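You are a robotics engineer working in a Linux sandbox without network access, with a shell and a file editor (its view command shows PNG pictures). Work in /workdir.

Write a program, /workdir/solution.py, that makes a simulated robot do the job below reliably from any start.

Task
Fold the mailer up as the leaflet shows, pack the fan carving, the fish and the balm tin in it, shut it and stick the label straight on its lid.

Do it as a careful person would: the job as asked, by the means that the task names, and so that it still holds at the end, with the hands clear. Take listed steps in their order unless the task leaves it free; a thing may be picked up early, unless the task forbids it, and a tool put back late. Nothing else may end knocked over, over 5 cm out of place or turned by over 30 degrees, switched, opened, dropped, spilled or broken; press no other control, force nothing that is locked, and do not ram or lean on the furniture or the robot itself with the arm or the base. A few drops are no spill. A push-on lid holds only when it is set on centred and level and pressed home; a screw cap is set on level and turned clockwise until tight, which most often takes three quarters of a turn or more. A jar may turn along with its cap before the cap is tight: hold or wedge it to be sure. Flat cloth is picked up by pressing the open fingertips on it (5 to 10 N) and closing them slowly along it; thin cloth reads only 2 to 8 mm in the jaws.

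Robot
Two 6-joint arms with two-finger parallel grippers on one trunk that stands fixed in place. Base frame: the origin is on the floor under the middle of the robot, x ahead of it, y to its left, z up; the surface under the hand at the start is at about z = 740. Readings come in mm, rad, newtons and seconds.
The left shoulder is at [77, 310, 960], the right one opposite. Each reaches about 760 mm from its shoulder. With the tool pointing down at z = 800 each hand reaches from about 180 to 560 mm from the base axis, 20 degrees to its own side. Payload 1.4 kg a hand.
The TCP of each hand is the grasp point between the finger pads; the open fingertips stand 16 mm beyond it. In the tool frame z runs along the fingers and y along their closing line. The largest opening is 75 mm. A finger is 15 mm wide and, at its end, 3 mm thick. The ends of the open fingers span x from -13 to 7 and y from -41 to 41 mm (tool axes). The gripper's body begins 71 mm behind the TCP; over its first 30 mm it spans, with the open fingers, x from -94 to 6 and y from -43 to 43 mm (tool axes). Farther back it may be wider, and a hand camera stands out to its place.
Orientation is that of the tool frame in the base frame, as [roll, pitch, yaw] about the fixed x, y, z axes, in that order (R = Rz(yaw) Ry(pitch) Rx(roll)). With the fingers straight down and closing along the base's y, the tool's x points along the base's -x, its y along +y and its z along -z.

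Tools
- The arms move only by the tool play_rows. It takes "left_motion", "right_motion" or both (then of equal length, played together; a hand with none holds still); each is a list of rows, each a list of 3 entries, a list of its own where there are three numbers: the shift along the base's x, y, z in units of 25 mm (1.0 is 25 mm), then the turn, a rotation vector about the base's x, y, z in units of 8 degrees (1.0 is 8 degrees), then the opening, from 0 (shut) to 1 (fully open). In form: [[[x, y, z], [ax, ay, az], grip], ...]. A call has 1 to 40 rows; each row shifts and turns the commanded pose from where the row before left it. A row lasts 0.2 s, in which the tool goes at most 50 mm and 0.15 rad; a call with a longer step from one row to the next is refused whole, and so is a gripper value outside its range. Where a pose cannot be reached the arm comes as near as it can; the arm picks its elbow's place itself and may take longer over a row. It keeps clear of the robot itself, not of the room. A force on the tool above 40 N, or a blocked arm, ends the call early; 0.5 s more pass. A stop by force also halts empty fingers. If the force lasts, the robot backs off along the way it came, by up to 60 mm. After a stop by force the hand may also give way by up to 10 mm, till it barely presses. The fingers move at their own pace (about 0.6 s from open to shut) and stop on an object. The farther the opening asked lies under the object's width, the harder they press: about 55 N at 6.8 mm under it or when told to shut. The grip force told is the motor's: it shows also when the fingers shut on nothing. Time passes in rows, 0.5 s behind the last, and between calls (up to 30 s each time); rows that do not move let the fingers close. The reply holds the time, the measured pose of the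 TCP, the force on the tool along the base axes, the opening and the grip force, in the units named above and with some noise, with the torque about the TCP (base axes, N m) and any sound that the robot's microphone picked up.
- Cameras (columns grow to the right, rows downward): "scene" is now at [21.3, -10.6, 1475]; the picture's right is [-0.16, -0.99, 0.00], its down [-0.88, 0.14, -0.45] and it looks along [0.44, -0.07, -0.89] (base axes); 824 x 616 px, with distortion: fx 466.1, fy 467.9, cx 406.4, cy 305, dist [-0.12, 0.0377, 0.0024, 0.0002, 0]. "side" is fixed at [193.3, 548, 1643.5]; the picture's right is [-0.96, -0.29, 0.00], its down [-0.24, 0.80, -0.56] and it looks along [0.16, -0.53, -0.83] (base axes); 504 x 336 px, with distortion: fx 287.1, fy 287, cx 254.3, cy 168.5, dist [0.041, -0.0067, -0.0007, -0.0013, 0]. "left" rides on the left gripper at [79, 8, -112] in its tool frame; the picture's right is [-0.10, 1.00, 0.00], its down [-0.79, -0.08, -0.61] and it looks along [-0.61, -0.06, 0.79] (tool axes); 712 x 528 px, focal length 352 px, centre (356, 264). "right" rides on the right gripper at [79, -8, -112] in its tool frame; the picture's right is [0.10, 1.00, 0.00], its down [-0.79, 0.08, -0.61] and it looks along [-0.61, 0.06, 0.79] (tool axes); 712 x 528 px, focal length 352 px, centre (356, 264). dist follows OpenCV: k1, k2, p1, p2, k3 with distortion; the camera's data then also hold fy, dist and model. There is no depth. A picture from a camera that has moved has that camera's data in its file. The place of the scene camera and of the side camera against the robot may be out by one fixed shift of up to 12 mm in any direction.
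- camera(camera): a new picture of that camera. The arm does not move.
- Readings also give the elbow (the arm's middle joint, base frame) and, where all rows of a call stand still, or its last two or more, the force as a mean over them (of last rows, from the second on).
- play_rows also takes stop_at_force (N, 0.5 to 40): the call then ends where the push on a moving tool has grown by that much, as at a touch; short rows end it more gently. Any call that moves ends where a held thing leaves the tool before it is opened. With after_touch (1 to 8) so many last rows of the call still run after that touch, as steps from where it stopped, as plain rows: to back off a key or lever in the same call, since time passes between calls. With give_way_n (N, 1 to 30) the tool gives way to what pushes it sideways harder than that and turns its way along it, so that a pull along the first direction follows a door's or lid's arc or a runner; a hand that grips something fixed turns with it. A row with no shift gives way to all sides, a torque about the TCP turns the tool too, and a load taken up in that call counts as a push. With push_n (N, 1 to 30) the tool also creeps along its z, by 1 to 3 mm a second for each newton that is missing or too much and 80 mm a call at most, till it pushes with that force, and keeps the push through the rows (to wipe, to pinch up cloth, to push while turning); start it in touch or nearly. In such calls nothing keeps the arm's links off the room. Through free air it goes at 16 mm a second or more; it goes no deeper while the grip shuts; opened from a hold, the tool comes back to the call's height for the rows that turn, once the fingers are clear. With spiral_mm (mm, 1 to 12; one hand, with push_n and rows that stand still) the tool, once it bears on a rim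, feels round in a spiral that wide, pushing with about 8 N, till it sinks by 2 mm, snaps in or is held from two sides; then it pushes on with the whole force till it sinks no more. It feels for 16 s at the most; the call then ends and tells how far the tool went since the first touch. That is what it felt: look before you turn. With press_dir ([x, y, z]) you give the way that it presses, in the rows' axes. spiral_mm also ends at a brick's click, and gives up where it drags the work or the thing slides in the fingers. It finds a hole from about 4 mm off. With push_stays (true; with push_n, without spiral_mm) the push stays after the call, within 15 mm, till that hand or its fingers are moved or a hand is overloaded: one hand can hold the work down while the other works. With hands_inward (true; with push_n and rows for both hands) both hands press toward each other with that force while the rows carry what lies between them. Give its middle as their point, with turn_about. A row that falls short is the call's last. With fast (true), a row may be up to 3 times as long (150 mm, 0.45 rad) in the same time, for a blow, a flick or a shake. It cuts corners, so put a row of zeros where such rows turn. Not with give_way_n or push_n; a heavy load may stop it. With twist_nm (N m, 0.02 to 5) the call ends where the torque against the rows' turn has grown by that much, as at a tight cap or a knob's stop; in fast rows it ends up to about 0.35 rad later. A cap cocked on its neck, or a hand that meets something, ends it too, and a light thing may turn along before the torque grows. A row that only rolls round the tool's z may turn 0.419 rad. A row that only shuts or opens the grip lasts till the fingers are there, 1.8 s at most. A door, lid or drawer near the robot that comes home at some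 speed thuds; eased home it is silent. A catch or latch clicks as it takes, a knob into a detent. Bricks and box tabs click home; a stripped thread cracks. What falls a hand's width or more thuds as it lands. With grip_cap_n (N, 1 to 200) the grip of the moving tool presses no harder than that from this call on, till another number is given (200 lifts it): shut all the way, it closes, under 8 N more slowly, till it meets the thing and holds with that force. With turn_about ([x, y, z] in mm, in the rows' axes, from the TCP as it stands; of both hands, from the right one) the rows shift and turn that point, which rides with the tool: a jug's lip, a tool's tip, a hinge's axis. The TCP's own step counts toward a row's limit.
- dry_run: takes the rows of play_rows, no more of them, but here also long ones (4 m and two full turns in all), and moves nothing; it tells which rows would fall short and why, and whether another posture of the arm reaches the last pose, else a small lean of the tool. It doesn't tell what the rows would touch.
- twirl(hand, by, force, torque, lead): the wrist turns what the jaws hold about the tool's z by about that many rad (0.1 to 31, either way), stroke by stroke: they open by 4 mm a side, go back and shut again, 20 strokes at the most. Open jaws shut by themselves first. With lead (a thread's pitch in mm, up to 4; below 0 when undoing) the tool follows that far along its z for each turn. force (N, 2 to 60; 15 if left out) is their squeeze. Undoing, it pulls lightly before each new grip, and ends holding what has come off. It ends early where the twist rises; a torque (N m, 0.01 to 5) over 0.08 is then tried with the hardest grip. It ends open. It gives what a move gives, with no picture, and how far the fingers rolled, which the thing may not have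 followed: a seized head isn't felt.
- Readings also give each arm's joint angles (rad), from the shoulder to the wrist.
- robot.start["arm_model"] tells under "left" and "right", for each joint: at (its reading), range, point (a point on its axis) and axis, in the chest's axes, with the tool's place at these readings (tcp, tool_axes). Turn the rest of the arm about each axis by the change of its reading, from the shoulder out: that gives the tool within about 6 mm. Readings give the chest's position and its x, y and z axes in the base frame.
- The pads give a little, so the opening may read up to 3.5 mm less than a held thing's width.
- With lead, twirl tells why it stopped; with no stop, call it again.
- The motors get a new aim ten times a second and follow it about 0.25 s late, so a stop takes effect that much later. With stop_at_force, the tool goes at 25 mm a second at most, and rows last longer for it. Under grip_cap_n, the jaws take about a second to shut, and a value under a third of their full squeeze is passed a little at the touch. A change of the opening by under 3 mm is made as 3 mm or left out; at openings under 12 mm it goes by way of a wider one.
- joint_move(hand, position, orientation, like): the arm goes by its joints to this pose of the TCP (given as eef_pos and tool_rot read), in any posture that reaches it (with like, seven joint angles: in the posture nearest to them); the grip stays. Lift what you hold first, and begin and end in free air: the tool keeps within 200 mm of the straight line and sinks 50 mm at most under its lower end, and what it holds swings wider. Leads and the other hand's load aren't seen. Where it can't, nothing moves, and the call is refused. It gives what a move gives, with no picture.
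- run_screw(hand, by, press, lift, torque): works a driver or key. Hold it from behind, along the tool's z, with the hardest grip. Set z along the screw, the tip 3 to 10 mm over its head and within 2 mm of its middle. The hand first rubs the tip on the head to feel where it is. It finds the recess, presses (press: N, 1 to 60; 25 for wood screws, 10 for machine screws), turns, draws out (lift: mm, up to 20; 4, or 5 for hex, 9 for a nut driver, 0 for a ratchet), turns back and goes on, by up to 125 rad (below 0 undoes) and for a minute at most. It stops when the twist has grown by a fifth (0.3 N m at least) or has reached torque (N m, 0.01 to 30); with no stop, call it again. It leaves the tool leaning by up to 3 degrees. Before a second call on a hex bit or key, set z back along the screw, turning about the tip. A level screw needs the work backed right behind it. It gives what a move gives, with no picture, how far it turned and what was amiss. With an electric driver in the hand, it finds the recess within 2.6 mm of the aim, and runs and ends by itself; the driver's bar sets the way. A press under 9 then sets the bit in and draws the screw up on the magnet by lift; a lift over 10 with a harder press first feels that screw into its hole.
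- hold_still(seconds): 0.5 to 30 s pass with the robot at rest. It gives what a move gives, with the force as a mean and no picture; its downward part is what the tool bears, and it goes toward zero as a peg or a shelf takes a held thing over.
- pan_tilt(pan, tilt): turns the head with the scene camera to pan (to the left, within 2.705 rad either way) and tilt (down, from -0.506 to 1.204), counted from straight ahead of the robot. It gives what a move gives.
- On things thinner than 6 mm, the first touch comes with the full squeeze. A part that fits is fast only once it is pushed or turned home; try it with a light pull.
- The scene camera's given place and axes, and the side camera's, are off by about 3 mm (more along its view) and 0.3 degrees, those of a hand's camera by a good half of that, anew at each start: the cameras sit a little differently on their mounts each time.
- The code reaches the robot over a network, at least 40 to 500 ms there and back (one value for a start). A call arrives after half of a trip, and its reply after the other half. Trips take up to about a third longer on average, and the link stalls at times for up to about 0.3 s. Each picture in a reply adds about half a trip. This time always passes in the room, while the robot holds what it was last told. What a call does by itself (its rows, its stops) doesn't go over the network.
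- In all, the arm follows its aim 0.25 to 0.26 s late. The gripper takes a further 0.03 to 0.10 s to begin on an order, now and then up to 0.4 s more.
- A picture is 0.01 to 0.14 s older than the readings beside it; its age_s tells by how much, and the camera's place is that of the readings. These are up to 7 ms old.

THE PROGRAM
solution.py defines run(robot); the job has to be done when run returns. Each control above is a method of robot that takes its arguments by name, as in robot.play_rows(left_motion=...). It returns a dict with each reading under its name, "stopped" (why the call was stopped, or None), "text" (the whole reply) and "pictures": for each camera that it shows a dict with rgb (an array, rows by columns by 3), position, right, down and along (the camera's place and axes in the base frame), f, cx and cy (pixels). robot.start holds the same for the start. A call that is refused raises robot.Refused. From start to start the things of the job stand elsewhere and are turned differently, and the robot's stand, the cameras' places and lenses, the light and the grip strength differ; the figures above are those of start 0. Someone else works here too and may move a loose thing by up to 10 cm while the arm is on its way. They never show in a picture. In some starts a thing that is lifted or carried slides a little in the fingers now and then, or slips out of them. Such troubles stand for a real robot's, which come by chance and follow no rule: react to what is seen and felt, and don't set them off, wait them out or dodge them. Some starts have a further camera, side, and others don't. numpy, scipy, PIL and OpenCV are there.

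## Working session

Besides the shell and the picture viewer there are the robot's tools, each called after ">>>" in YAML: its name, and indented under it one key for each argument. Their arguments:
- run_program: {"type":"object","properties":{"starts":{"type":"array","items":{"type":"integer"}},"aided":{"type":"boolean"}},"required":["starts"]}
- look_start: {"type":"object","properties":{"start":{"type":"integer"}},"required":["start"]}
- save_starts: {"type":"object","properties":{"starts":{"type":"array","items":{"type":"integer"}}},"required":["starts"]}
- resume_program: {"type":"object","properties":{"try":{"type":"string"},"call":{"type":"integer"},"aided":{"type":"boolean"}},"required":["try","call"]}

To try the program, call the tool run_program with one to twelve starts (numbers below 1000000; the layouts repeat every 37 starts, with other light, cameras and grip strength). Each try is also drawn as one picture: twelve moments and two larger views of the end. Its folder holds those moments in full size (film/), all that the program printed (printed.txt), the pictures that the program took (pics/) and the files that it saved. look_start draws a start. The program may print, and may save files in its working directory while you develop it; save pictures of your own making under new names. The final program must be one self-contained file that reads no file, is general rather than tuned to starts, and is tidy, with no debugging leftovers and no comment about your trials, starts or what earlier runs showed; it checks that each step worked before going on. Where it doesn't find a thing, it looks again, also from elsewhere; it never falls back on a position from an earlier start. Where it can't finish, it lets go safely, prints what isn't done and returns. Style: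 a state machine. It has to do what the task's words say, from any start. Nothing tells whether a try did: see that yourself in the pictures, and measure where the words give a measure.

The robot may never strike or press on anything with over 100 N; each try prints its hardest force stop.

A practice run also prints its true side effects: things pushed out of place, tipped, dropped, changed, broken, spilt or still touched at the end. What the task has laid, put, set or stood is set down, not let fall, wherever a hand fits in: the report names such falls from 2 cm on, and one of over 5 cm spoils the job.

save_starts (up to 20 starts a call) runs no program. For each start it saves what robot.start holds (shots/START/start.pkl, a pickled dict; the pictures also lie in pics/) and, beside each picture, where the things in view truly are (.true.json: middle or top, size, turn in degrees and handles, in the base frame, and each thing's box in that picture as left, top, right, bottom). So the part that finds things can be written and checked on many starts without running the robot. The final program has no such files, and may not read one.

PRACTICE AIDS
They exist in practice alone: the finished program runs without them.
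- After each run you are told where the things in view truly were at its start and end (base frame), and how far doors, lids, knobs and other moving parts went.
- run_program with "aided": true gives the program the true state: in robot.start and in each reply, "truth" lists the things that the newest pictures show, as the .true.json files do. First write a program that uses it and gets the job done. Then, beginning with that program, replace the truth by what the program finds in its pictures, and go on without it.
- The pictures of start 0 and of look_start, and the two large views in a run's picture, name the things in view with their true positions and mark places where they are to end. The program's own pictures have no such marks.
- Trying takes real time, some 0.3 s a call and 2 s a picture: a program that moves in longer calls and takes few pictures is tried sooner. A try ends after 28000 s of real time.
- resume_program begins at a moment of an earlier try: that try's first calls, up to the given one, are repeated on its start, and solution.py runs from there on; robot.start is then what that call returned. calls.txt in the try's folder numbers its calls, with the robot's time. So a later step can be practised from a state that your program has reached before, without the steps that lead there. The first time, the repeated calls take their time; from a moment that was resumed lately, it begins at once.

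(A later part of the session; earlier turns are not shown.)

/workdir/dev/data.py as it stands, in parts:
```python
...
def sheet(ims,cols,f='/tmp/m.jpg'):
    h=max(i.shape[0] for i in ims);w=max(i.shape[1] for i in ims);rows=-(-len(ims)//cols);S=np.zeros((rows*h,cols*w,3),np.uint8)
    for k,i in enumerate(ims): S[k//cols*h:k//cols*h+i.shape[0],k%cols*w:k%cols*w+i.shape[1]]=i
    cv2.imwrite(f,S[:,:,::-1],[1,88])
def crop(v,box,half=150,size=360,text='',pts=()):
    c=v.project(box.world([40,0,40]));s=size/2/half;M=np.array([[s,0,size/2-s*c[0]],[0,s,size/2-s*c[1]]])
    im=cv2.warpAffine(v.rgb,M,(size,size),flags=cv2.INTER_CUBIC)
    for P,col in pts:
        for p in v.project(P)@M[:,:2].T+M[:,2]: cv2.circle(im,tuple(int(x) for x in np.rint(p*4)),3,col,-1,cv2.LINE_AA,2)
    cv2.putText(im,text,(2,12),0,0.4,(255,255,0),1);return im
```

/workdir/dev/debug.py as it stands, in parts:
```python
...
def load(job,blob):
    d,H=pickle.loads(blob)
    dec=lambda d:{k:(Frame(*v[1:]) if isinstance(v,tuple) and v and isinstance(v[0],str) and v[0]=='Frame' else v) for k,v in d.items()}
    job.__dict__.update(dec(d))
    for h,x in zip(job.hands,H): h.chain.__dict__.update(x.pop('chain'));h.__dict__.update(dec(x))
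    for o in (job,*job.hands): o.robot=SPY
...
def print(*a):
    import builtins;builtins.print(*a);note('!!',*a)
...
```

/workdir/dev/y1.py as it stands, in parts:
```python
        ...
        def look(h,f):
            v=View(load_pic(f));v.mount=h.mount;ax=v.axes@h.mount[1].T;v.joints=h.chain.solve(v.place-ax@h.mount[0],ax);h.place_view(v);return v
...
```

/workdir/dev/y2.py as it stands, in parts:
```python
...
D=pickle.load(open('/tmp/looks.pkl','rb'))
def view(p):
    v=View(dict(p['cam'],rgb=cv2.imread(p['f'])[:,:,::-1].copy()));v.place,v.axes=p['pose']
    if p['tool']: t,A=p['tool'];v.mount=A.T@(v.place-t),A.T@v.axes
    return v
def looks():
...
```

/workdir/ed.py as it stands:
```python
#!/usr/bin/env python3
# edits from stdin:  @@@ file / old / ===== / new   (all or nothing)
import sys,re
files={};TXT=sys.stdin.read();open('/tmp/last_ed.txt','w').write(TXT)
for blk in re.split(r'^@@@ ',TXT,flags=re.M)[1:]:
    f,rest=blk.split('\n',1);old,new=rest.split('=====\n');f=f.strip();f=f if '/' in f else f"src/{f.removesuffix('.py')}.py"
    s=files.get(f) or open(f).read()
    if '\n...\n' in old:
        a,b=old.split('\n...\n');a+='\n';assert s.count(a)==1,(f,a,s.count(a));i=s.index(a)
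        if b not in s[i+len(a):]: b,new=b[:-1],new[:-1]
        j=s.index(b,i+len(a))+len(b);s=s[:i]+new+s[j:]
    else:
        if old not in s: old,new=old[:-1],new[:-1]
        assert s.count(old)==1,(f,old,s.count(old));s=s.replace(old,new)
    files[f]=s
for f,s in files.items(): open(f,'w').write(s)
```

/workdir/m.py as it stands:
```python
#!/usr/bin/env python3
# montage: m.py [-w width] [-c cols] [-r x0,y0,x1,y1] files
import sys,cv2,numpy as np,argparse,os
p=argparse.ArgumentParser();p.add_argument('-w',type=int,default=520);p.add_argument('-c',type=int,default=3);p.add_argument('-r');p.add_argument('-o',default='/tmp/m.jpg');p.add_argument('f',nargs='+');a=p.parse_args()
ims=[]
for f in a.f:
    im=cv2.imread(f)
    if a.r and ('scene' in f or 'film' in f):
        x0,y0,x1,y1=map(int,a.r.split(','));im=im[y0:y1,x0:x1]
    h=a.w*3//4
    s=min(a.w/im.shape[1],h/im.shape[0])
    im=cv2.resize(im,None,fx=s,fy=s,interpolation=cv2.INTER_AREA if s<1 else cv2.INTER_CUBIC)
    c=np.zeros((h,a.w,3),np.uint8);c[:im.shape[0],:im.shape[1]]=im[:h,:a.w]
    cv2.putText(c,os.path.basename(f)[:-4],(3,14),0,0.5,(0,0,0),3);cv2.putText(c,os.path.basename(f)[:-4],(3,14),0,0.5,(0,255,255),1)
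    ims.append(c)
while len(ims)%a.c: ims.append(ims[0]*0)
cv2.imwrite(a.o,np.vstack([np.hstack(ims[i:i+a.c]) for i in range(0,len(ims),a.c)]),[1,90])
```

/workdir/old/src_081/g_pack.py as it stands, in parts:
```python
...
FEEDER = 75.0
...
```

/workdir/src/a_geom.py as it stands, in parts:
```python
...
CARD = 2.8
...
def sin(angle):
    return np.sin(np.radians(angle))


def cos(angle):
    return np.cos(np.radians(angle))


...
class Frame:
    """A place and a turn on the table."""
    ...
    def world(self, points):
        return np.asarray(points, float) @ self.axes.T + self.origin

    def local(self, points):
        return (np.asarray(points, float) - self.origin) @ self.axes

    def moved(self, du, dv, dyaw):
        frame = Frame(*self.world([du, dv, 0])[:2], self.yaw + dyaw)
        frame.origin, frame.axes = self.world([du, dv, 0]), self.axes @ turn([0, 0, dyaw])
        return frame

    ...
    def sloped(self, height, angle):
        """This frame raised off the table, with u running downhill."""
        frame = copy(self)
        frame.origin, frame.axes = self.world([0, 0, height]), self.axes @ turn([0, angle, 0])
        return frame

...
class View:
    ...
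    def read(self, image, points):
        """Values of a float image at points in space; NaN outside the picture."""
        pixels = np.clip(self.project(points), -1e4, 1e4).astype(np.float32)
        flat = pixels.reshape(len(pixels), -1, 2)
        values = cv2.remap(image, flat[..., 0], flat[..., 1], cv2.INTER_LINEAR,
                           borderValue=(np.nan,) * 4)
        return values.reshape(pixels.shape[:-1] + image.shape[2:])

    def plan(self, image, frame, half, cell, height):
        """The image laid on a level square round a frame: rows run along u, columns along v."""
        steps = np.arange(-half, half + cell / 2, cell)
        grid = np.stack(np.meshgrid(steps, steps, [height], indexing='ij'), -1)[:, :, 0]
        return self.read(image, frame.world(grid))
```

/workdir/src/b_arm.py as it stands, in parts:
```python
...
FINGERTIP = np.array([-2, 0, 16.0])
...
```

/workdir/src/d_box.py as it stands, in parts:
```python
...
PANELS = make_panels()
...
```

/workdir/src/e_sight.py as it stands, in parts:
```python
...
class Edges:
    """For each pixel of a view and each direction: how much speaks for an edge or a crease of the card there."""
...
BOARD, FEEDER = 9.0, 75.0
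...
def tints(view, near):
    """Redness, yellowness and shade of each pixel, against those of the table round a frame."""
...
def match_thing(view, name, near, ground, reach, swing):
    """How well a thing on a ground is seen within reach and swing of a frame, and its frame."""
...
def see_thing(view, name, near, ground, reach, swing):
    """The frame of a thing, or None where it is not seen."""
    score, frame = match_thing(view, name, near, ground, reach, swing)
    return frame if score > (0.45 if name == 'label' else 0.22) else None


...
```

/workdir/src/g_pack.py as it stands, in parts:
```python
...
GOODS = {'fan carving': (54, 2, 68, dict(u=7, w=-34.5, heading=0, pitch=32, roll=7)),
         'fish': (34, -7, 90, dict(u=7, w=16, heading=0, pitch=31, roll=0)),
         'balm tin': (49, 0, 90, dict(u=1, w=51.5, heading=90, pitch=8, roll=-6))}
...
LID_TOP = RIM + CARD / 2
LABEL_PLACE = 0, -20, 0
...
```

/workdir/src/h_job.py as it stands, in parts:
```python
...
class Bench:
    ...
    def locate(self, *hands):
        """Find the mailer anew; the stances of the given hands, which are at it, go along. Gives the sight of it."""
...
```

```bash
cd /workdir && ./ed.py <<'E'
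@@@ src/e_sight.py
# Each thing's tint against that of the table, the height of its outline, and that outline.
LOOKS = {
    'fan carving': ((0.11, -0.13, -0.95), 15, [(-27, 0), (-10, 48), (4, 43), (16, 31), (24, 16), (27, 0),
                                               (24, -16), (16, -31), (4, -43), (-10, -48)]),
    'fish': ((0.39, 0.2, -0.3), 9, [(0, -46), (11, -36), (17, -15), (13, 5), (6, 21), (14, 40), (14, 46),
                                    (-14, 46), (-14, 40), (-6, 21), (-13, 5), (-17, -15), (-11, -36)]),
    'balm tin': ((-0.58, -0.05, -0.85), 16, [(22 * cos(angle), 22 * sin(angle)) for angle in range(0, 360, 15)]),
    'label': ((-0.15, -0.25, 0.3), 0, [(-45, -30), (-45, 30), (45, 30), (45, -30)])}
=====
# Each thing's tint against that of the table, and how far that strays between sunlight and shadow.
TINTS = {'fan carving': ((0.19, -0.09, -1.05), (0.16, 0.13, 0.8)), 'fish': ((0.42, 0.23, -0.45), (0.2, 0.22, 0.8)),
         'balm tin': ((-0.56, -0.02, -1.0), (0.3, 0.15, 0.9)), 'label': ((-0.15, -0.25, 0.3), (0.14, 0.13, 0.55))}
# The height of each thing's outline, and that outline.
SHAPES = {'fan carving': (15, [(-27, 0), (-10, 48), (4, 43), (16, 31), (24, 16), (27, 0),
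                               (24, -16), (16, -31), (4, -43), (-10, -48)]),
          'fish': (9, [(0, -46), (11, -36), (17, -15), (13, 5), (6, 21), (14, 40), (14, 46),
                       (-14, 46), (-14, 40), (-6, 21), (-13, 5), (-17, -15), (-11, -36)]),
          'balm tin': (16, [(22 * cos(angle), 22 * sin(angle)) for angle in range(0, 360, 15)]),
          'label': (0, [(-45, -30), (-45, 30), (45, 30), (45, -30)])}
@@@ src/e_sight.py
    tint, height, outline = LOOKS[name]
=====
    (tint, spread), (height, outline) = TINTS[name], SHAPES[name]
@@@ src/e_sight.py
(((tints(view, near) - tint) / (0.14, 0.13, 0.55))**2)
=====
(((tints(view, near) - tint) / spread)**2)
@@@ src/e_sight.py
(0.45 if name == 'label' else 0.22)
=====
(0.45 if name == 'label' else 0.28)
E
cat > dev/y6.py <<'E'
__name__='x';exec(open('/workdir/dev/y2.py').read())
OLD={r[:3]:r for r in pickle.load(open('/tmp/R.pkl','rb'))};R=[];last={}
np.set_printoptions(precision=2)
for d,n,kind,p,t in looks():
    v=view(p);near=Frame(450,D[d]['lane']+200) if kind=='scene' else t
    s,f=match_thing(v,n,near,BOARD,*((330,180) if kind=='scene' else (120,20)))
    R.append((d,n,kind,s,np.r_[t.local(f.origin)[:2],(f.yaw-t.yaw+180)%360-180]-OLD[d,n,kind][4]))
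    if n=='balm tin' and kind=='low': last[d]=p['n']
for n in GOODS:
    for kind in('scene','hover','low'):
        S=[r for r in R if r[1]==n and r[2]==kind];E=np.array([r[4] for r in S])
        print(n,kind,'score',np.percentile([r[3] for r in S],[0,5,50]),'shift',*np.percentile(E,[2,50,98],axis=0),[(r[0][5:],r[4]) for r in S if np.abs(r[4]).max()>5])
for d,m in last.items():
    P=[p for p in D[d]['pics'] if p['n']>m and p['name']=='scene']
    if len(P)<2: continue
    v=view(P[1]);b=Frame(350,max(D[d]['lane']+20,-110));o=[]
    for n in GOODS: s,f=match_thing(v,n,b.moved(80,150,0),CARD,330,180);q=b.local(f.origin)[:2];o.append('%.2f%s'%(s,'' if all(abs(q)<(75,105)) else ' OUT%s'%q))
    print(d[5:],*o,end=' ; ')
E
time python3 dev/y6.py
```

```text
fan carving scene score [0.57 0.63 0.69] shift [-4.5  -3.09 -8.  ] [-2.53 -1.95 -4.  ] [-1.48  1.17  2.4 ] [('084_start1', array([-3.29, -3.78, -9.5 ])), ('084_start18', array([-2.87, -2.61, -5.5 ])), ('084_start36', array([-3.32, -2.74, -5.5 ])), ('085_start2', array([-5.93, -2.41, -4.5 ])), ('085_start9', array([-2.36, -2.76, -5.5 ])), ('087_start35', array([-2.5, -3. , -8. ])), ('089_start113', array([-3.06, -2.92, -7.  ])), ('089_start122', array([-1.63, -3.24, -8.  ]))]
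fan carving hover score [0.51 0.71 0.79] shift [-2.34  0.48 -2.18] [-0.59  1.91  1.  ] [1.   5.22 6.54] [('084_start1', array([-2.23,  6.44, 11.  ])), ('085_start2', array([-2.55,  4.54,  7.5 ])), ('089_start113', array([-2.05,  3.54,  6.  ])), ('089_start122', array([-100.76,   35.4 ,  -17.5 ]))]
fan carving low score [0.5  0.65 0.74] shift [-2.54  0.48 -2.23] [-0.48  1.45  0.75] [0.93 4.72 8.19] [('084_start1', array([-2.71,  8.02, 15.5 ])), ('084_start17', array([-2.04,  4.41,  7.  ])), ('085_start2', array([-2.59,  5.04,  7.5 ])), ('089_start122', array([-2.49,  4.13,  9.  ]))]
fish scene score [0.52 0.67 0.71] shift [-1.02 -1.86  0.  ] [-0.5 -0.5  0. ] [ 0.01 -0.26  2.68] []
fish hover score [0.63 0.75 0.85] shift [-0.61  0.5  -1.  ] [ 0.   2.  -0.5] [0.5 4.  1. ] []
fish low score [0.53 0.72 0.83] shift [-0.28  0.72 -1.28] [ 0.   2.  -0.5] [0.5  4.28 0.  ] [('083_start23', array([ 0. ,  5.5, -0.5]))]
balm tin scene score [0.63 0.64 0.73] shift [-0.5  -0.52  0.  ] [0. 0. 0.] [0.05 0.   0.  ] []
balm tin hover score [0.77 0.78 0.85] shift [-0.  -0.5  0. ] [0. 0. 0.] [0.5 0.5 0. ] []
balm tin low score [0.45 0.55 0.64] shift [-0.27 -0.5   0.  ] [ 0.  -0.5  0. ] [0.5 0.  0. ] []
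083_start0 0.11 OUT[  29.31 -183.94] 0.71 OUT[ -26.5 -159. ] 0.75 ; 083_start12 0.12 OUT[-140.16 -182.54] 0.17 OUT[ -67.07 -184.14] 0.76 ; 083_start19 0.54 0.67 0.73 ; 083_start20 0.09 OUT[362.64  76.63] 0.67 OUT[ -25.5  -157.96] 0.73 ; 083_start21 0.50 0.65 0.78 ; 083_start23 0.49 0.59 0.78 ; 083_start3 0.15 OUT[374.21  10.2 ] 0.57 OUT[ -30.5 -139.5] 0.79 ; 083_start31 0.07 OUT[205.51 400.09] 0.63 OUT[ -30.41 -147.04] 0.70 ; 083_start8 0.51 0.45 0.70 ; 084_start1 0.47 0.51 0.70 ; 084_start17 0.51 0.58 0.74 ; 084_start18 0.47 0.58 0.79 ; 084_start19 0.48 0.56 0.77 ; 084_start22 0.47 0.62 0.71 ; 084_start27 0.47 0.62 0.78 ; 084_start29 0.54 0.66 0.81 ; 084_start36 0.45 0.57 0.69 OUT[176.  282.5] ; 084_start5 0.55 0.63 0.80 ; 084_start58 0.50 0.61 0.82 ; 084_start63 0.52 0.62 0.80 ; 085_start0 0.57 0.66 0.81 ; 085_start11 0.49 0.59 0.79 ; 085_start13 0.41 0.58 0.81 ; 085_start14 0.46 0.61 0.78 ; 085_start2 0.38 0.58 0.77 ; 085_start22 0.45 0.67 0.80 ; 085_start5 0.56 0.62 0.80 ; 085_start6 0.47 0.60 0.75 OUT[-27.5 216. ] ; 085_start7 0.44 0.38 0.51 ; 085_start9 0.50 0.64 0.80 ; 086_start10 0.49 0.61 0.79 ; 086_start45 0.49 0.65 0.75 ; 086_start49 0.53 0.62 0.80 ; 086_start52 0.51 0.56 0.78 ; 086_start57 0.52 0.64 0.83 ; 086_start60 0.48 0.60 0.80 ; 086_start61 0.50 0.60 0.80 ; 086_start70 0.46 0.55 0.76 ; 087_start11 0.48 0.61 0.79 ; 087_start14 0.48 0.63 0.78 ; 087_start25 0.48 0.58 0.79 ; 087_start28 0.51 0.59 0.80 ; 087_start31 0.48 0.57 0.74 ; 087_start32 0.55 0.68 0.82 ; 087_start34 0.27 0.48 0.60 ; 087_start35 0.51 0.47 0.68 ; 087_start39 0.53 0.61 0.83 ; 087_start47 0.50 0.66 0.77 ; 087_start53 0.48 0.63 0.74 ; 087_start67 0.49 0.61 0.82 ; 088_start100 0.54 0.61 0.78 ; 088_start101 0.47 0.59 0.71 ; 088_start102 0.45 0.55 0.74 ; 088_start103 0.51 0.62 0.79 ; 088_start104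 0.49 0.64 0.80 ; 088_start105 0.54 0.60 0.71 ; 088_start106 0.46 0.59 0.79 ; 088_start107 0.56 0.65 0.81 ; 088_start108 0.46 0.57 0.78 ; 088_start109 0.56 0.68 0.82 ; 088_start110 0.44 0.58 0.76 ; 088_start111 0.48 0.60 0.79 ; 089_start112 0.39 0.54 0.77 ; 089_start113 0.52 0.58 0.79 ; 089_start114 0.52 0.65 0.81 ; 089_start115 0.45 0.65 0.75 ; 089_start116 0.53 0.57 0.76 ; 089_start117 0.47 0.59 0.81 ; 089_start118 0.46 0.64 0.76 ; 089_start119 0.50 0.58 0.78 ; 089_start120 0.36 0.55 0.74 ; 089_start121 0.46 0.60 0.75 ; 089_start122 0.36 0.57 0.80 ; 089_start123 0.53 0.62 0.78 ; 
real	2m9.108s
user	2m1.559s
sys	0m3.607s
```

```bash
cd /workdir && cat > dev/y7.py <<'E'
__name__='x';exec(open('/workdir/dev/y2.py').read())
np.set_printoptions(precision=1)
L=[(d,n,view(p),t) for d,n,kind,p,t in looks() if kind=='hover' and n=='fan carving']
REF={r[0]:r[4] for r in pickle.load(open('/tmp/R.pkl','rb')) if r[1:3]==('fish','hover') and abs(r[4][0])<20}
for tint in [((.11,-.13,-.95),(.14,.13,.55)),((0.19, -0.09, -1.05), (0.16, 0.13, 0.8)),((0.18, -0.1, -1.0), (0.16, 0.14, 0.6)),((0.18, -0.1, -0.95), (0.16, 0.15, 0.55)),((0.17, -0.1, -0.95), (0.16, 0.15, 0.65))]:
    TINTS['fan carving']=tint;E=[]
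    for d,n,v,t in L:
        s,f=match_thing(v,n,t,BOARD,30,20);E.append(np.r_[s*100,t.local(f.origin)[:2]-REF.get(d,np.full(3,np.nan))[:2],f.yaw-t.yaw])
    print(tint,*np.nanpercentile(E,[0,5,50,95,100],axis=0).T)
TINTS['fan carving']=((0.19, -0.09, -1.05), (0.16, 0.13, 0.8));ims=[]
for d,n,v,t in L:
    if d[5:] in('084_start1','085_start2','089_start113','089_start122','089_start121','088_start103'):
        s,f=match_thing(v,n,t,BOARD,30,20);im=np.uint8(np.nan_to_num(v.plan(v.rgb.astype(np.float32),f,70,.4,24)))
        cv2.polylines(im,[np.int32((np.array(SHAPES[n][1])+70)/.4)[:,::-1]],True,(0,255,0));ims.append(im)
sheet(ims,6)
E
time python3 dev/y7.py
```

```text
((0.11, -0.13, -0.95), (0.14, 0.13, 0.55)) [19.1 43.2 67.3 75.7 79.3] [-3.  -2.   1.   4.5  6. ] [-4.  -2.5  0.1  3.5  4.5] [-7.5 -2.   1.   3.   5. ]
((0.19, -0.09, -1.05), (0.16, 0.13, 0.8)) [51.1 70.9 79.1 83.9 85.4] [-3.1 -2.6  0.6  4.1  5.5] [-2.  -0.5  2.   5.1  5.5] [-3.5 -2.   3.   3.   6. ]
((0.18, -0.1, -1.0), (0.16, 0.14, 0.6)) [47.4 68.  76.9 82.6 84.6] [-3.1 -2.5  1.   4.3  5.1] [-3.4 -1.5  1.   4.2  5.5] [-4.5 -0.5  2.5  3.   8. ]
((0.18, -0.1, -0.95), (0.16, 0.15, 0.55)) [49.7 65.7 74.3 81.  82.3] [-3.  -2.1  0.6  4.2  5.7] [-4.  -2.   0.5  3.6  4.9] [-3.5 -1.   2.   3.   6. ]
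((0.17, -0.1, -0.95), (0.16, 0.15, 0.65)) [47.1 67.3 76.6 82.  84.3] [-3.  -2.5  0.5  4.3  5.6] [-3.4 -1.5  1.   4.2  5.5] [-4.5 -0.5  2.5  3.   8. ]
real	0m57.881s
user	0m54.566s
sys	0m1.747s
```

View /tmp/m.jpg

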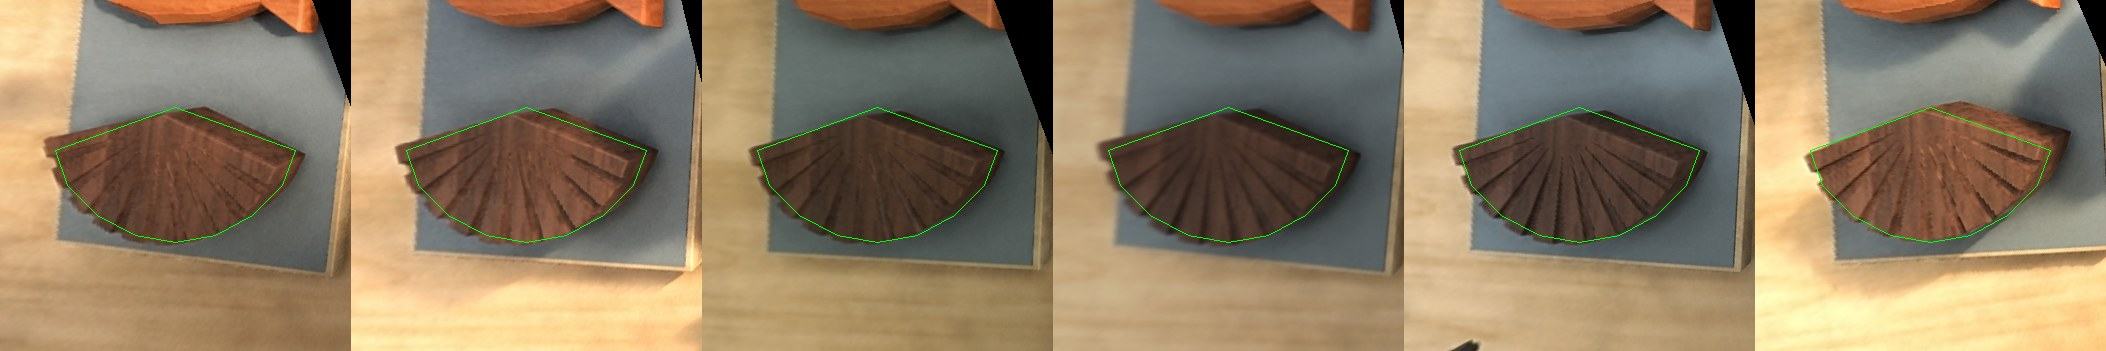

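```bash
cd /workdir && ./ed.py <<'E'
@@@ src/g_pack.py
w=hold - hand.stance['pitch'] / 3,
=====
w=hold - hand.stance['pitch'] / 2.5,
@@@ src/h_job.py
                spot, seen = seen, see_thing(hand.look(), name, seen, BOARD, 120, 20) or seen
                if seen.near(spot, 12, 10):
=====
                spot, seen = seen, see_thing(hand.look(), name, seen, BOARD, 120, 20)
                if seen and seen.near(spot, 12, 10):
E
cat > dev/y8.py <<'E'
__name__='x';exec(open('/workdir/dev/y2.py').read())
np.set_printoptions(precision=2)
def label_looks():
  for d,r in D.items():
    if 'label' not in r['things']: continue
    t=Frame(*r['things']['label']);P=r['pics']
    I=[i for i,p in enumerate(P) if p['name']=='right' and p['n']>600 and np.linalg.norm(t.local(p['tool'][0]+p['tool'][1]@FINGERTIP)-[-70,0,122])<25]
    if not I or len(P)!=I[-1]+4: continue
    i=I[-1];v=view(P[-1]);E=Edges(v,Frame(352,np.clip(r['lane']+60,-45,20)));F={n:90 for n in PANELS};E.locate(F);b=E.frame
    yield d,'scene',view(P[i-1]),Frame(450,r['lane']-200),FEEDER,330,45
    yield d,'close',view(P[i]),t,FEEDER,40,10
    yield d,'hang',view(P[i+2]),b.moved(*LABEL_PLACE).moved(12,0,0).sloped(146,33),0,20,20
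    yield d,'lid',v,b,LID_TOP,70,30
    yield d,'nohang',view(P[i-1]),b.moved(*LABEL_PLACE).moved(12,0,0).sloped(146,33),0,20,20
    yield d,'nofeed',v,Frame(450,r['lane']-350),FEEDER,200,45
R={}
for d,k,v,near,g,reach,sw in label_looks():
    if k=='close': g+=max(np.arange(-9,17,3),key=lambda x:match_thing(v,'label',near,g+x,reach,sw)[0])
    s,f=match_thing(v,'label',near,g,reach,sw);R.setdefault(k,[]).append((s,d[5:],np.nanmedian(v.plan(tints(v,near),f,26,2,g).reshape(-1,3),0)))
for k,S in R.items():
    S.sort(key=lambda r:r[0]);print(k,len(S),np.percentile([r[0] for r in S],[0,5,50,95,100]),'tint',*np.percentile([r[2] for r in S],[0,50,100],axis=0));print('    ',*['%.2f %s %s'%r for r in S[:4]])
E
time python3 dev/y8.py
```

```text
scene 52 [0.72 0.8  0.85 0.88 0.9 ] tint [-0.18 -0.29 -0.06] [-0.15 -0.24  0.17] [-0.12 -0.2   0.22]
     0.72 087_start34 [-0.18 -0.29 -0.06] 0.78 086_start57 [-0.13 -0.2   0.11] 0.79 087_start31 [-0.15 -0.24  0.15] 0.81 088_start108 [-0.12 -0.25  0.12]
close 52 [0.6  0.81 0.85 0.9  0.91] tint [-0.2  -0.27  0.06] [-0.14 -0.22  0.22] [-0.11 -0.16  0.28]
     0.60 086_start57 [-0.11 -0.16  0.23] 0.79 089_start123 [-0.12 -0.24  0.06] 0.81 088_start105 [-0.19 -0.27  0.22] 0.81 087_start35 [-0.14 -0.21  0.2 ]
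hang 52 [0.   0.   0.   0.03 0.61] tint [-0.16 -0.25 -0.57] [ 0.    0.   -0.02] [0.05 0.05 0.11]
     0.00 088_start111 [ 0.    0.01 -0.01] 0.00 086_start61 [ 0.01  0.02 -0.03] 0.00 086_start45 [ 0.01  0.01 -0.02] 0.00 086_start60 [ 0.01  0.02 -0.02]
lid 52 [0.61 0.69 0.87 0.9  0.9 ] tint [-0.19 -0.29 -0.  ] [-0.15 -0.25  0.22] [-0.1  -0.18  0.29]
     0.61 085_start0 [-0.15 -0.23  0.28] 0.65 086_start57 [-0.11 -0.18  0.12] 0.65 086_start61 [-0.1  -0.2   0.16] 0.73 088_start107 [-0.1  -0.21  0.14]
nohang 52 [0.   0.   0.   0.01 0.01] tint [-0.01 -0.03 -0.38] [-0.  0.  0.] [0.05 0.07 0.04]
     0.00 087_start32 [ 0.05  0.06 -0.2 ] 0.00 088_start111 [-0.    0.    0.01] 0.00 086_start45 [0.   0.01 0.01] 0.00 087_start53 [ 0.    0.01 -0.  ]
nofeed 52 [0.03 0.04 0.14 0.36 0.42] tint [-0.21 -0.3  -0.65] [-0.12 -0.21  0.02] [0.01 0.02 0.36]
     0.03 085_start22 [-0.13 -0.24 -0.65] 0.03 088_start110 [-0.15 -0.23 -0.48] 0.04 088_start106 [-0.11 -0.21  0.06] 0.04 089_start112 [-0.15 -0.14 -0.45]
real	5m30.357s
user	7m18.889s
sys	0m0.935s
```

```bash
cd /workdir && grep -h "SEE label" runs/08[4-7]*/out.txt | awk '$NF==0{print $4}' | sort | tr '\n' ' '; ./m.py -w 600 -c 3 runs/089_start122/pics/{1097,1100,1137}_scene.png; grep -h "SEE label" runs/087_start11/out.txt
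```

```text
0.46 0.46 0.49 0.49 0.53 0.54 0.59 0.59 0.59 0.59 0.61 0.61 0.61 0.61 0.61 0.61 0.61 0.62 0.63 0.63 79 SEE label 0.87 at 418 -324 -2 err [ 1.2  0.1 -0.5]  h 75.0
841 SEE label 0.88 at 418 -324 -2 err [ 1.2  0.1 -0.5]  h 75.0
844 SEE label 0.90 at 416 -324 -2 err [-0.3 -0.4 -0.5]  h 76.5
858 SEE label 0.54 at 351 -5 -1 err [-5.1 -0.7 -1. ]  h 0
895 SEE label 0.89 at 347 -6 0 err [-0.2  0.2 -0.6]  h 75.8
```

View /tmp/m.jpg

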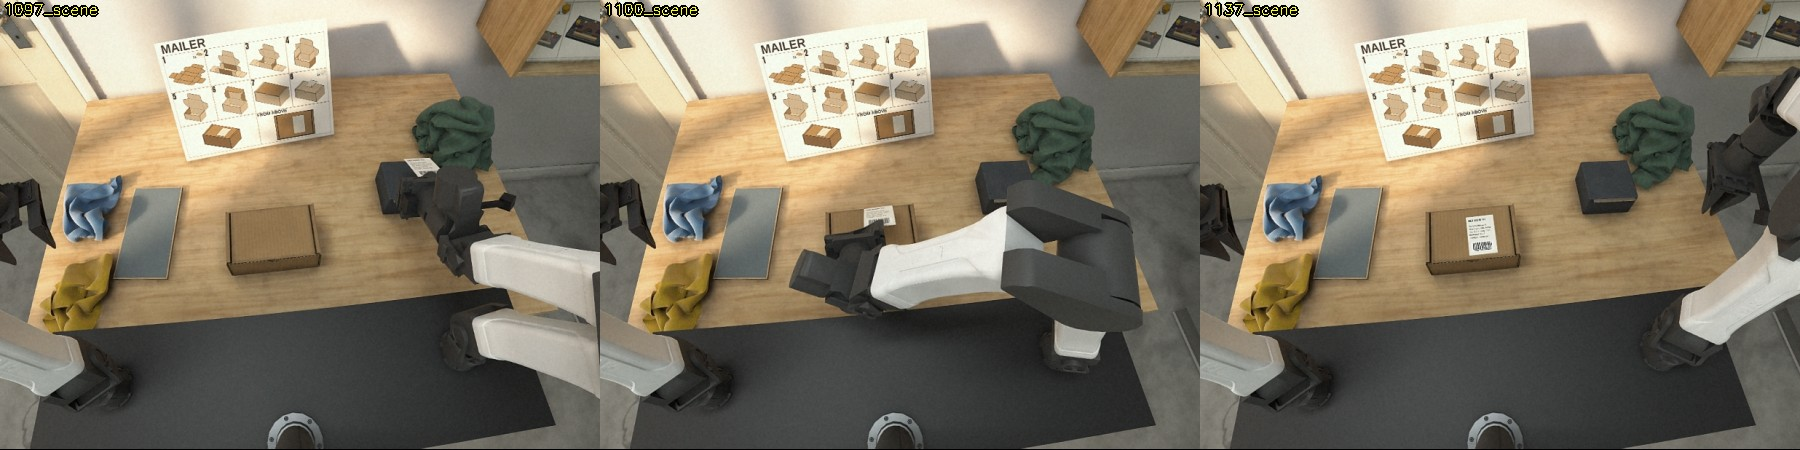

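```bash
cd /workdir && cat > dev/y9.py <<'E'
__name__='x';exec(open('/workdir/dev/y2.py').read())
cv2.setNumThreads(1);np.set_printoptions(precision=1)
R=[]
for d,r in D.items():
    if 'label' not in r['things']: continue
    t=Frame(*r['things']['label']);P=r['pics']
    I=[i for i,p in enumerate(P) if p['name']=='right' and p['n']>600 and np.linalg.norm(t.local(p['tool'][0]+p['tool'][1]@FINGERTIP)-[-70,0,122])<25]
    if not I: continue
    if len(P)!=I[-1]+4: print('other',d,[(p['n'],p['name']) for p in P[I[-1]:]]);continue
    i=I[-1];E=Edges(view(P[-1]),Frame(352,np.clip(r['lane']+60,-45,20)));E.locate({n:90*(n!='floor') for n in PANELS});b=E.frame
    h=b.moved(*LABEL_PLACE).moved(12,0,0).sloped(146,33);v=view(P[i+2]);s,f=match_thing(v,'label',h,0,20,20)
    R.append((s,d[5:],np.r_[h.local(f.origin)[:2],f.yaw-h.yaw],crop(v,h.moved(-40,0,0),70,300,'%s %.2f'%(d[5:],s),[(f.world([[a,c,0] for a in range(-45,46,10) for c in(-30,30)]),(0,255,0))])))
R.sort(key=lambda r:r[0])
print(np.round([r[0] for r in R],2).tolist());print(*np.percentile([r[2] for r in R],[0,5,50,95,100],axis=0).T)
sheet([r[3] for r in R[:12]],6)
E
OMP_NUM_THREADS=1 OPENBLAS_NUM_THREADS=1 python3 dev/y9.py
```

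```text
other runs/083_start19 [(1017, 'right'), (1026, 'scene')]
other runs/083_start8 [(739, 'right'), (749, 'scene'), (786, 'scene')]
other runs/084_start1 [(853, 'right'), (862, 'scene'), (871, 'scene'), (872, 'scene'), (875, 'right'), (878, 'right'), (881, 'right'), (890, 'scene'), (891, 'scene'), (894, 'right'), (897, 'right'), (900, 'right')]
other runs/084_start17 [(866, 'right'), (875, 'scene'), (912, 'scene')]
other runs/084_start18 [(793, 'right'), (802, 'scene'), (839, 'scene')]
other runs/084_start19 [(955, 'right'), (964, 'scene'), (1001, 'scene')]
other runs/084_start27 [(886, 'right'), (895, 'scene'), (904, 'scene'), (905, 'scene'), (908, 'right'), (911, 'right'), (914, 'right'), (923, 'scene'), (924, 'scene'), (927, 'right'), (930, 'right'), (939, 'scene'), (940, 'scene'), (943, 'right'), (946, 'right')]
other runs/084_start29 [(838, 'right'), (847, 'scene'), (884, 'scene')]
other runs/084_start36 [(826, 'right'), (835, 'scene'), (872, 'scene')]
other runs/084_start5 [(836, 'right'), (845, 'scene')]
other runs/084_start58 [(889, 'right'), (898, 'scene'), (935, 'scene')]
other runs/084_start63 [(815, 'right'), (824, 'scene'), (861, 'scene')]
other runs/085_start14 [(906, 'right'), (921, 'scene'), (922, 'scene'), (925, 'scene'), (926, 'right'), (935, 'scene'), (936, 'scene'), (939, 'right'), (952, 'scene'), (953, 'scene'), (956, 'right')]
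other runs/085_start5 [(741, 'right'), (758, 'scene'), (759, 'scene'), (762, 'scene'), (799, 'scene')]
[0.44999998807907104, 0.46000000834465027, 0.46000000834465027, 0.49000000953674316, 0.49000000953674316, 0.5099999904632568, 0.5099999904632568, 0.5099999904632568, 0.5199999809265137, 0.5299999713897705, 0.5400000214576721, 0.550000011920929, 0.550000011920929, 0.5600000023841858, 0.5600000023841858, 0.5699999928474426, 0.5699999928474426, 0.5699999928474426, 0.5699999928474426, 0.5699999928474426, 0.5799999833106995, 0.5899999737739563, 0.5899999737739563, 0.5899999737739563, 0.5899999737739563, 0.5899999737739563, 0.5899999737739563, 0.5899999737739563, 0.6000000238418579, 0.6000000238418579, 0.6000000238418579, 0.6100000143051147, 0.6100000143051147, 0.6100000143051147, 0.6100000143051147, 0.6100000143051147, 0.6100000143051147, 0.6100000143051147, 0.6100000143051147, 0.6100000143051147, 0.6100000143051147, 0.6100000143051147, 0.6200000047683716, 0.6200000047683716, 0.6200000047683716, 0.6200000047683716, 0.6200000047683716, 0.6200000047683716, 0.6200000047683716, 0.6299999952316284, 0.6299999952316284, 0.6700000166893005]
[-24.  -22.5 -16.   -7.3  -3.5] [-6.  -2.5  2.5  6.2  6.5] [-3.5 -1.   0.   0.5  0.5]
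```

View /tmp/m.jpg

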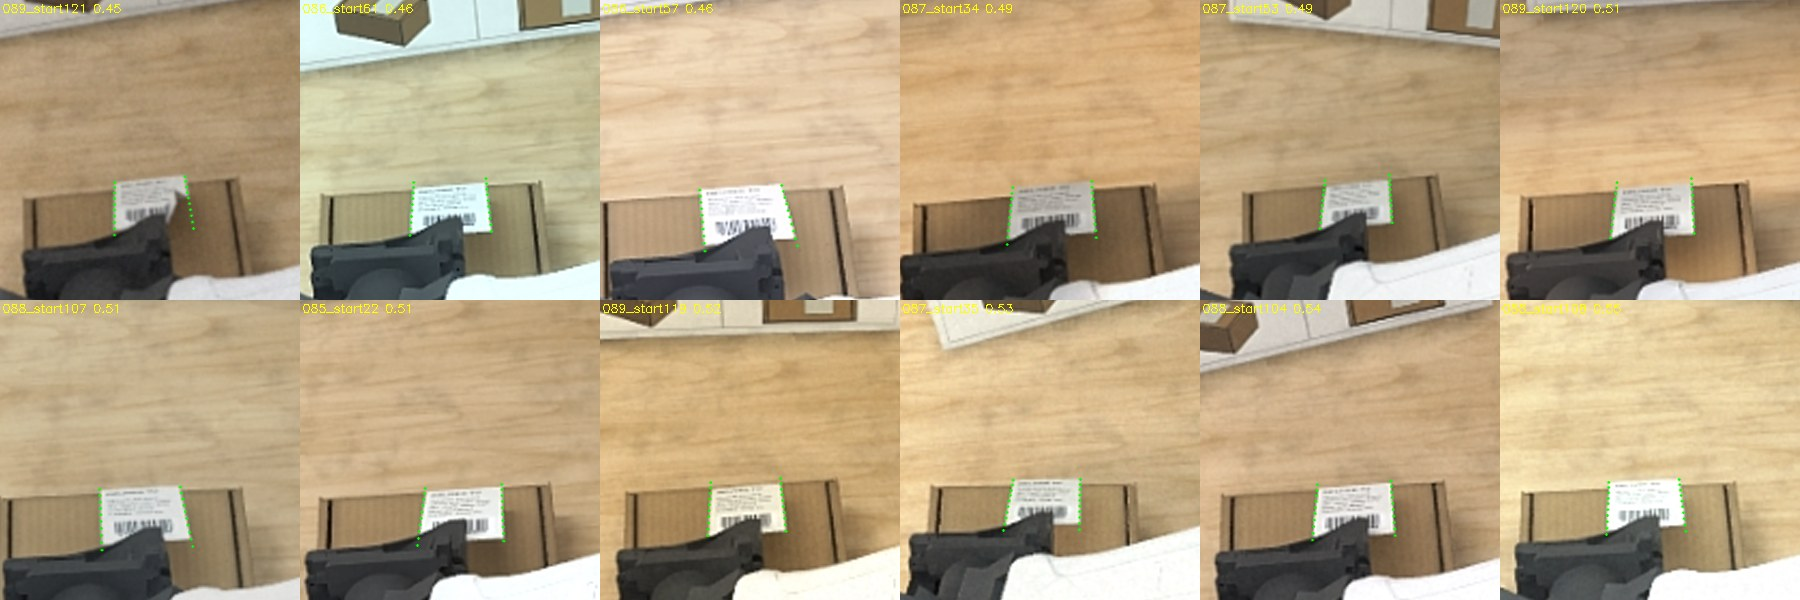

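```bash
cd /workdir && cat > dev/y10.py <<'E'
__name__='x';exec(open('/workdir/dev/y2.py').read())
ims=[]
for d,r in D.items():
    if sys.argv[1] in d:
        v=view(r['pics'][-1]);ims.append(crop(v,Frame(300,np.clip(r['lane']+40,-45,10)),90,450,d[5:]))
sheet(ims,4)
E
python3 dev/y10.py 089_
```

```text
(no output)
```

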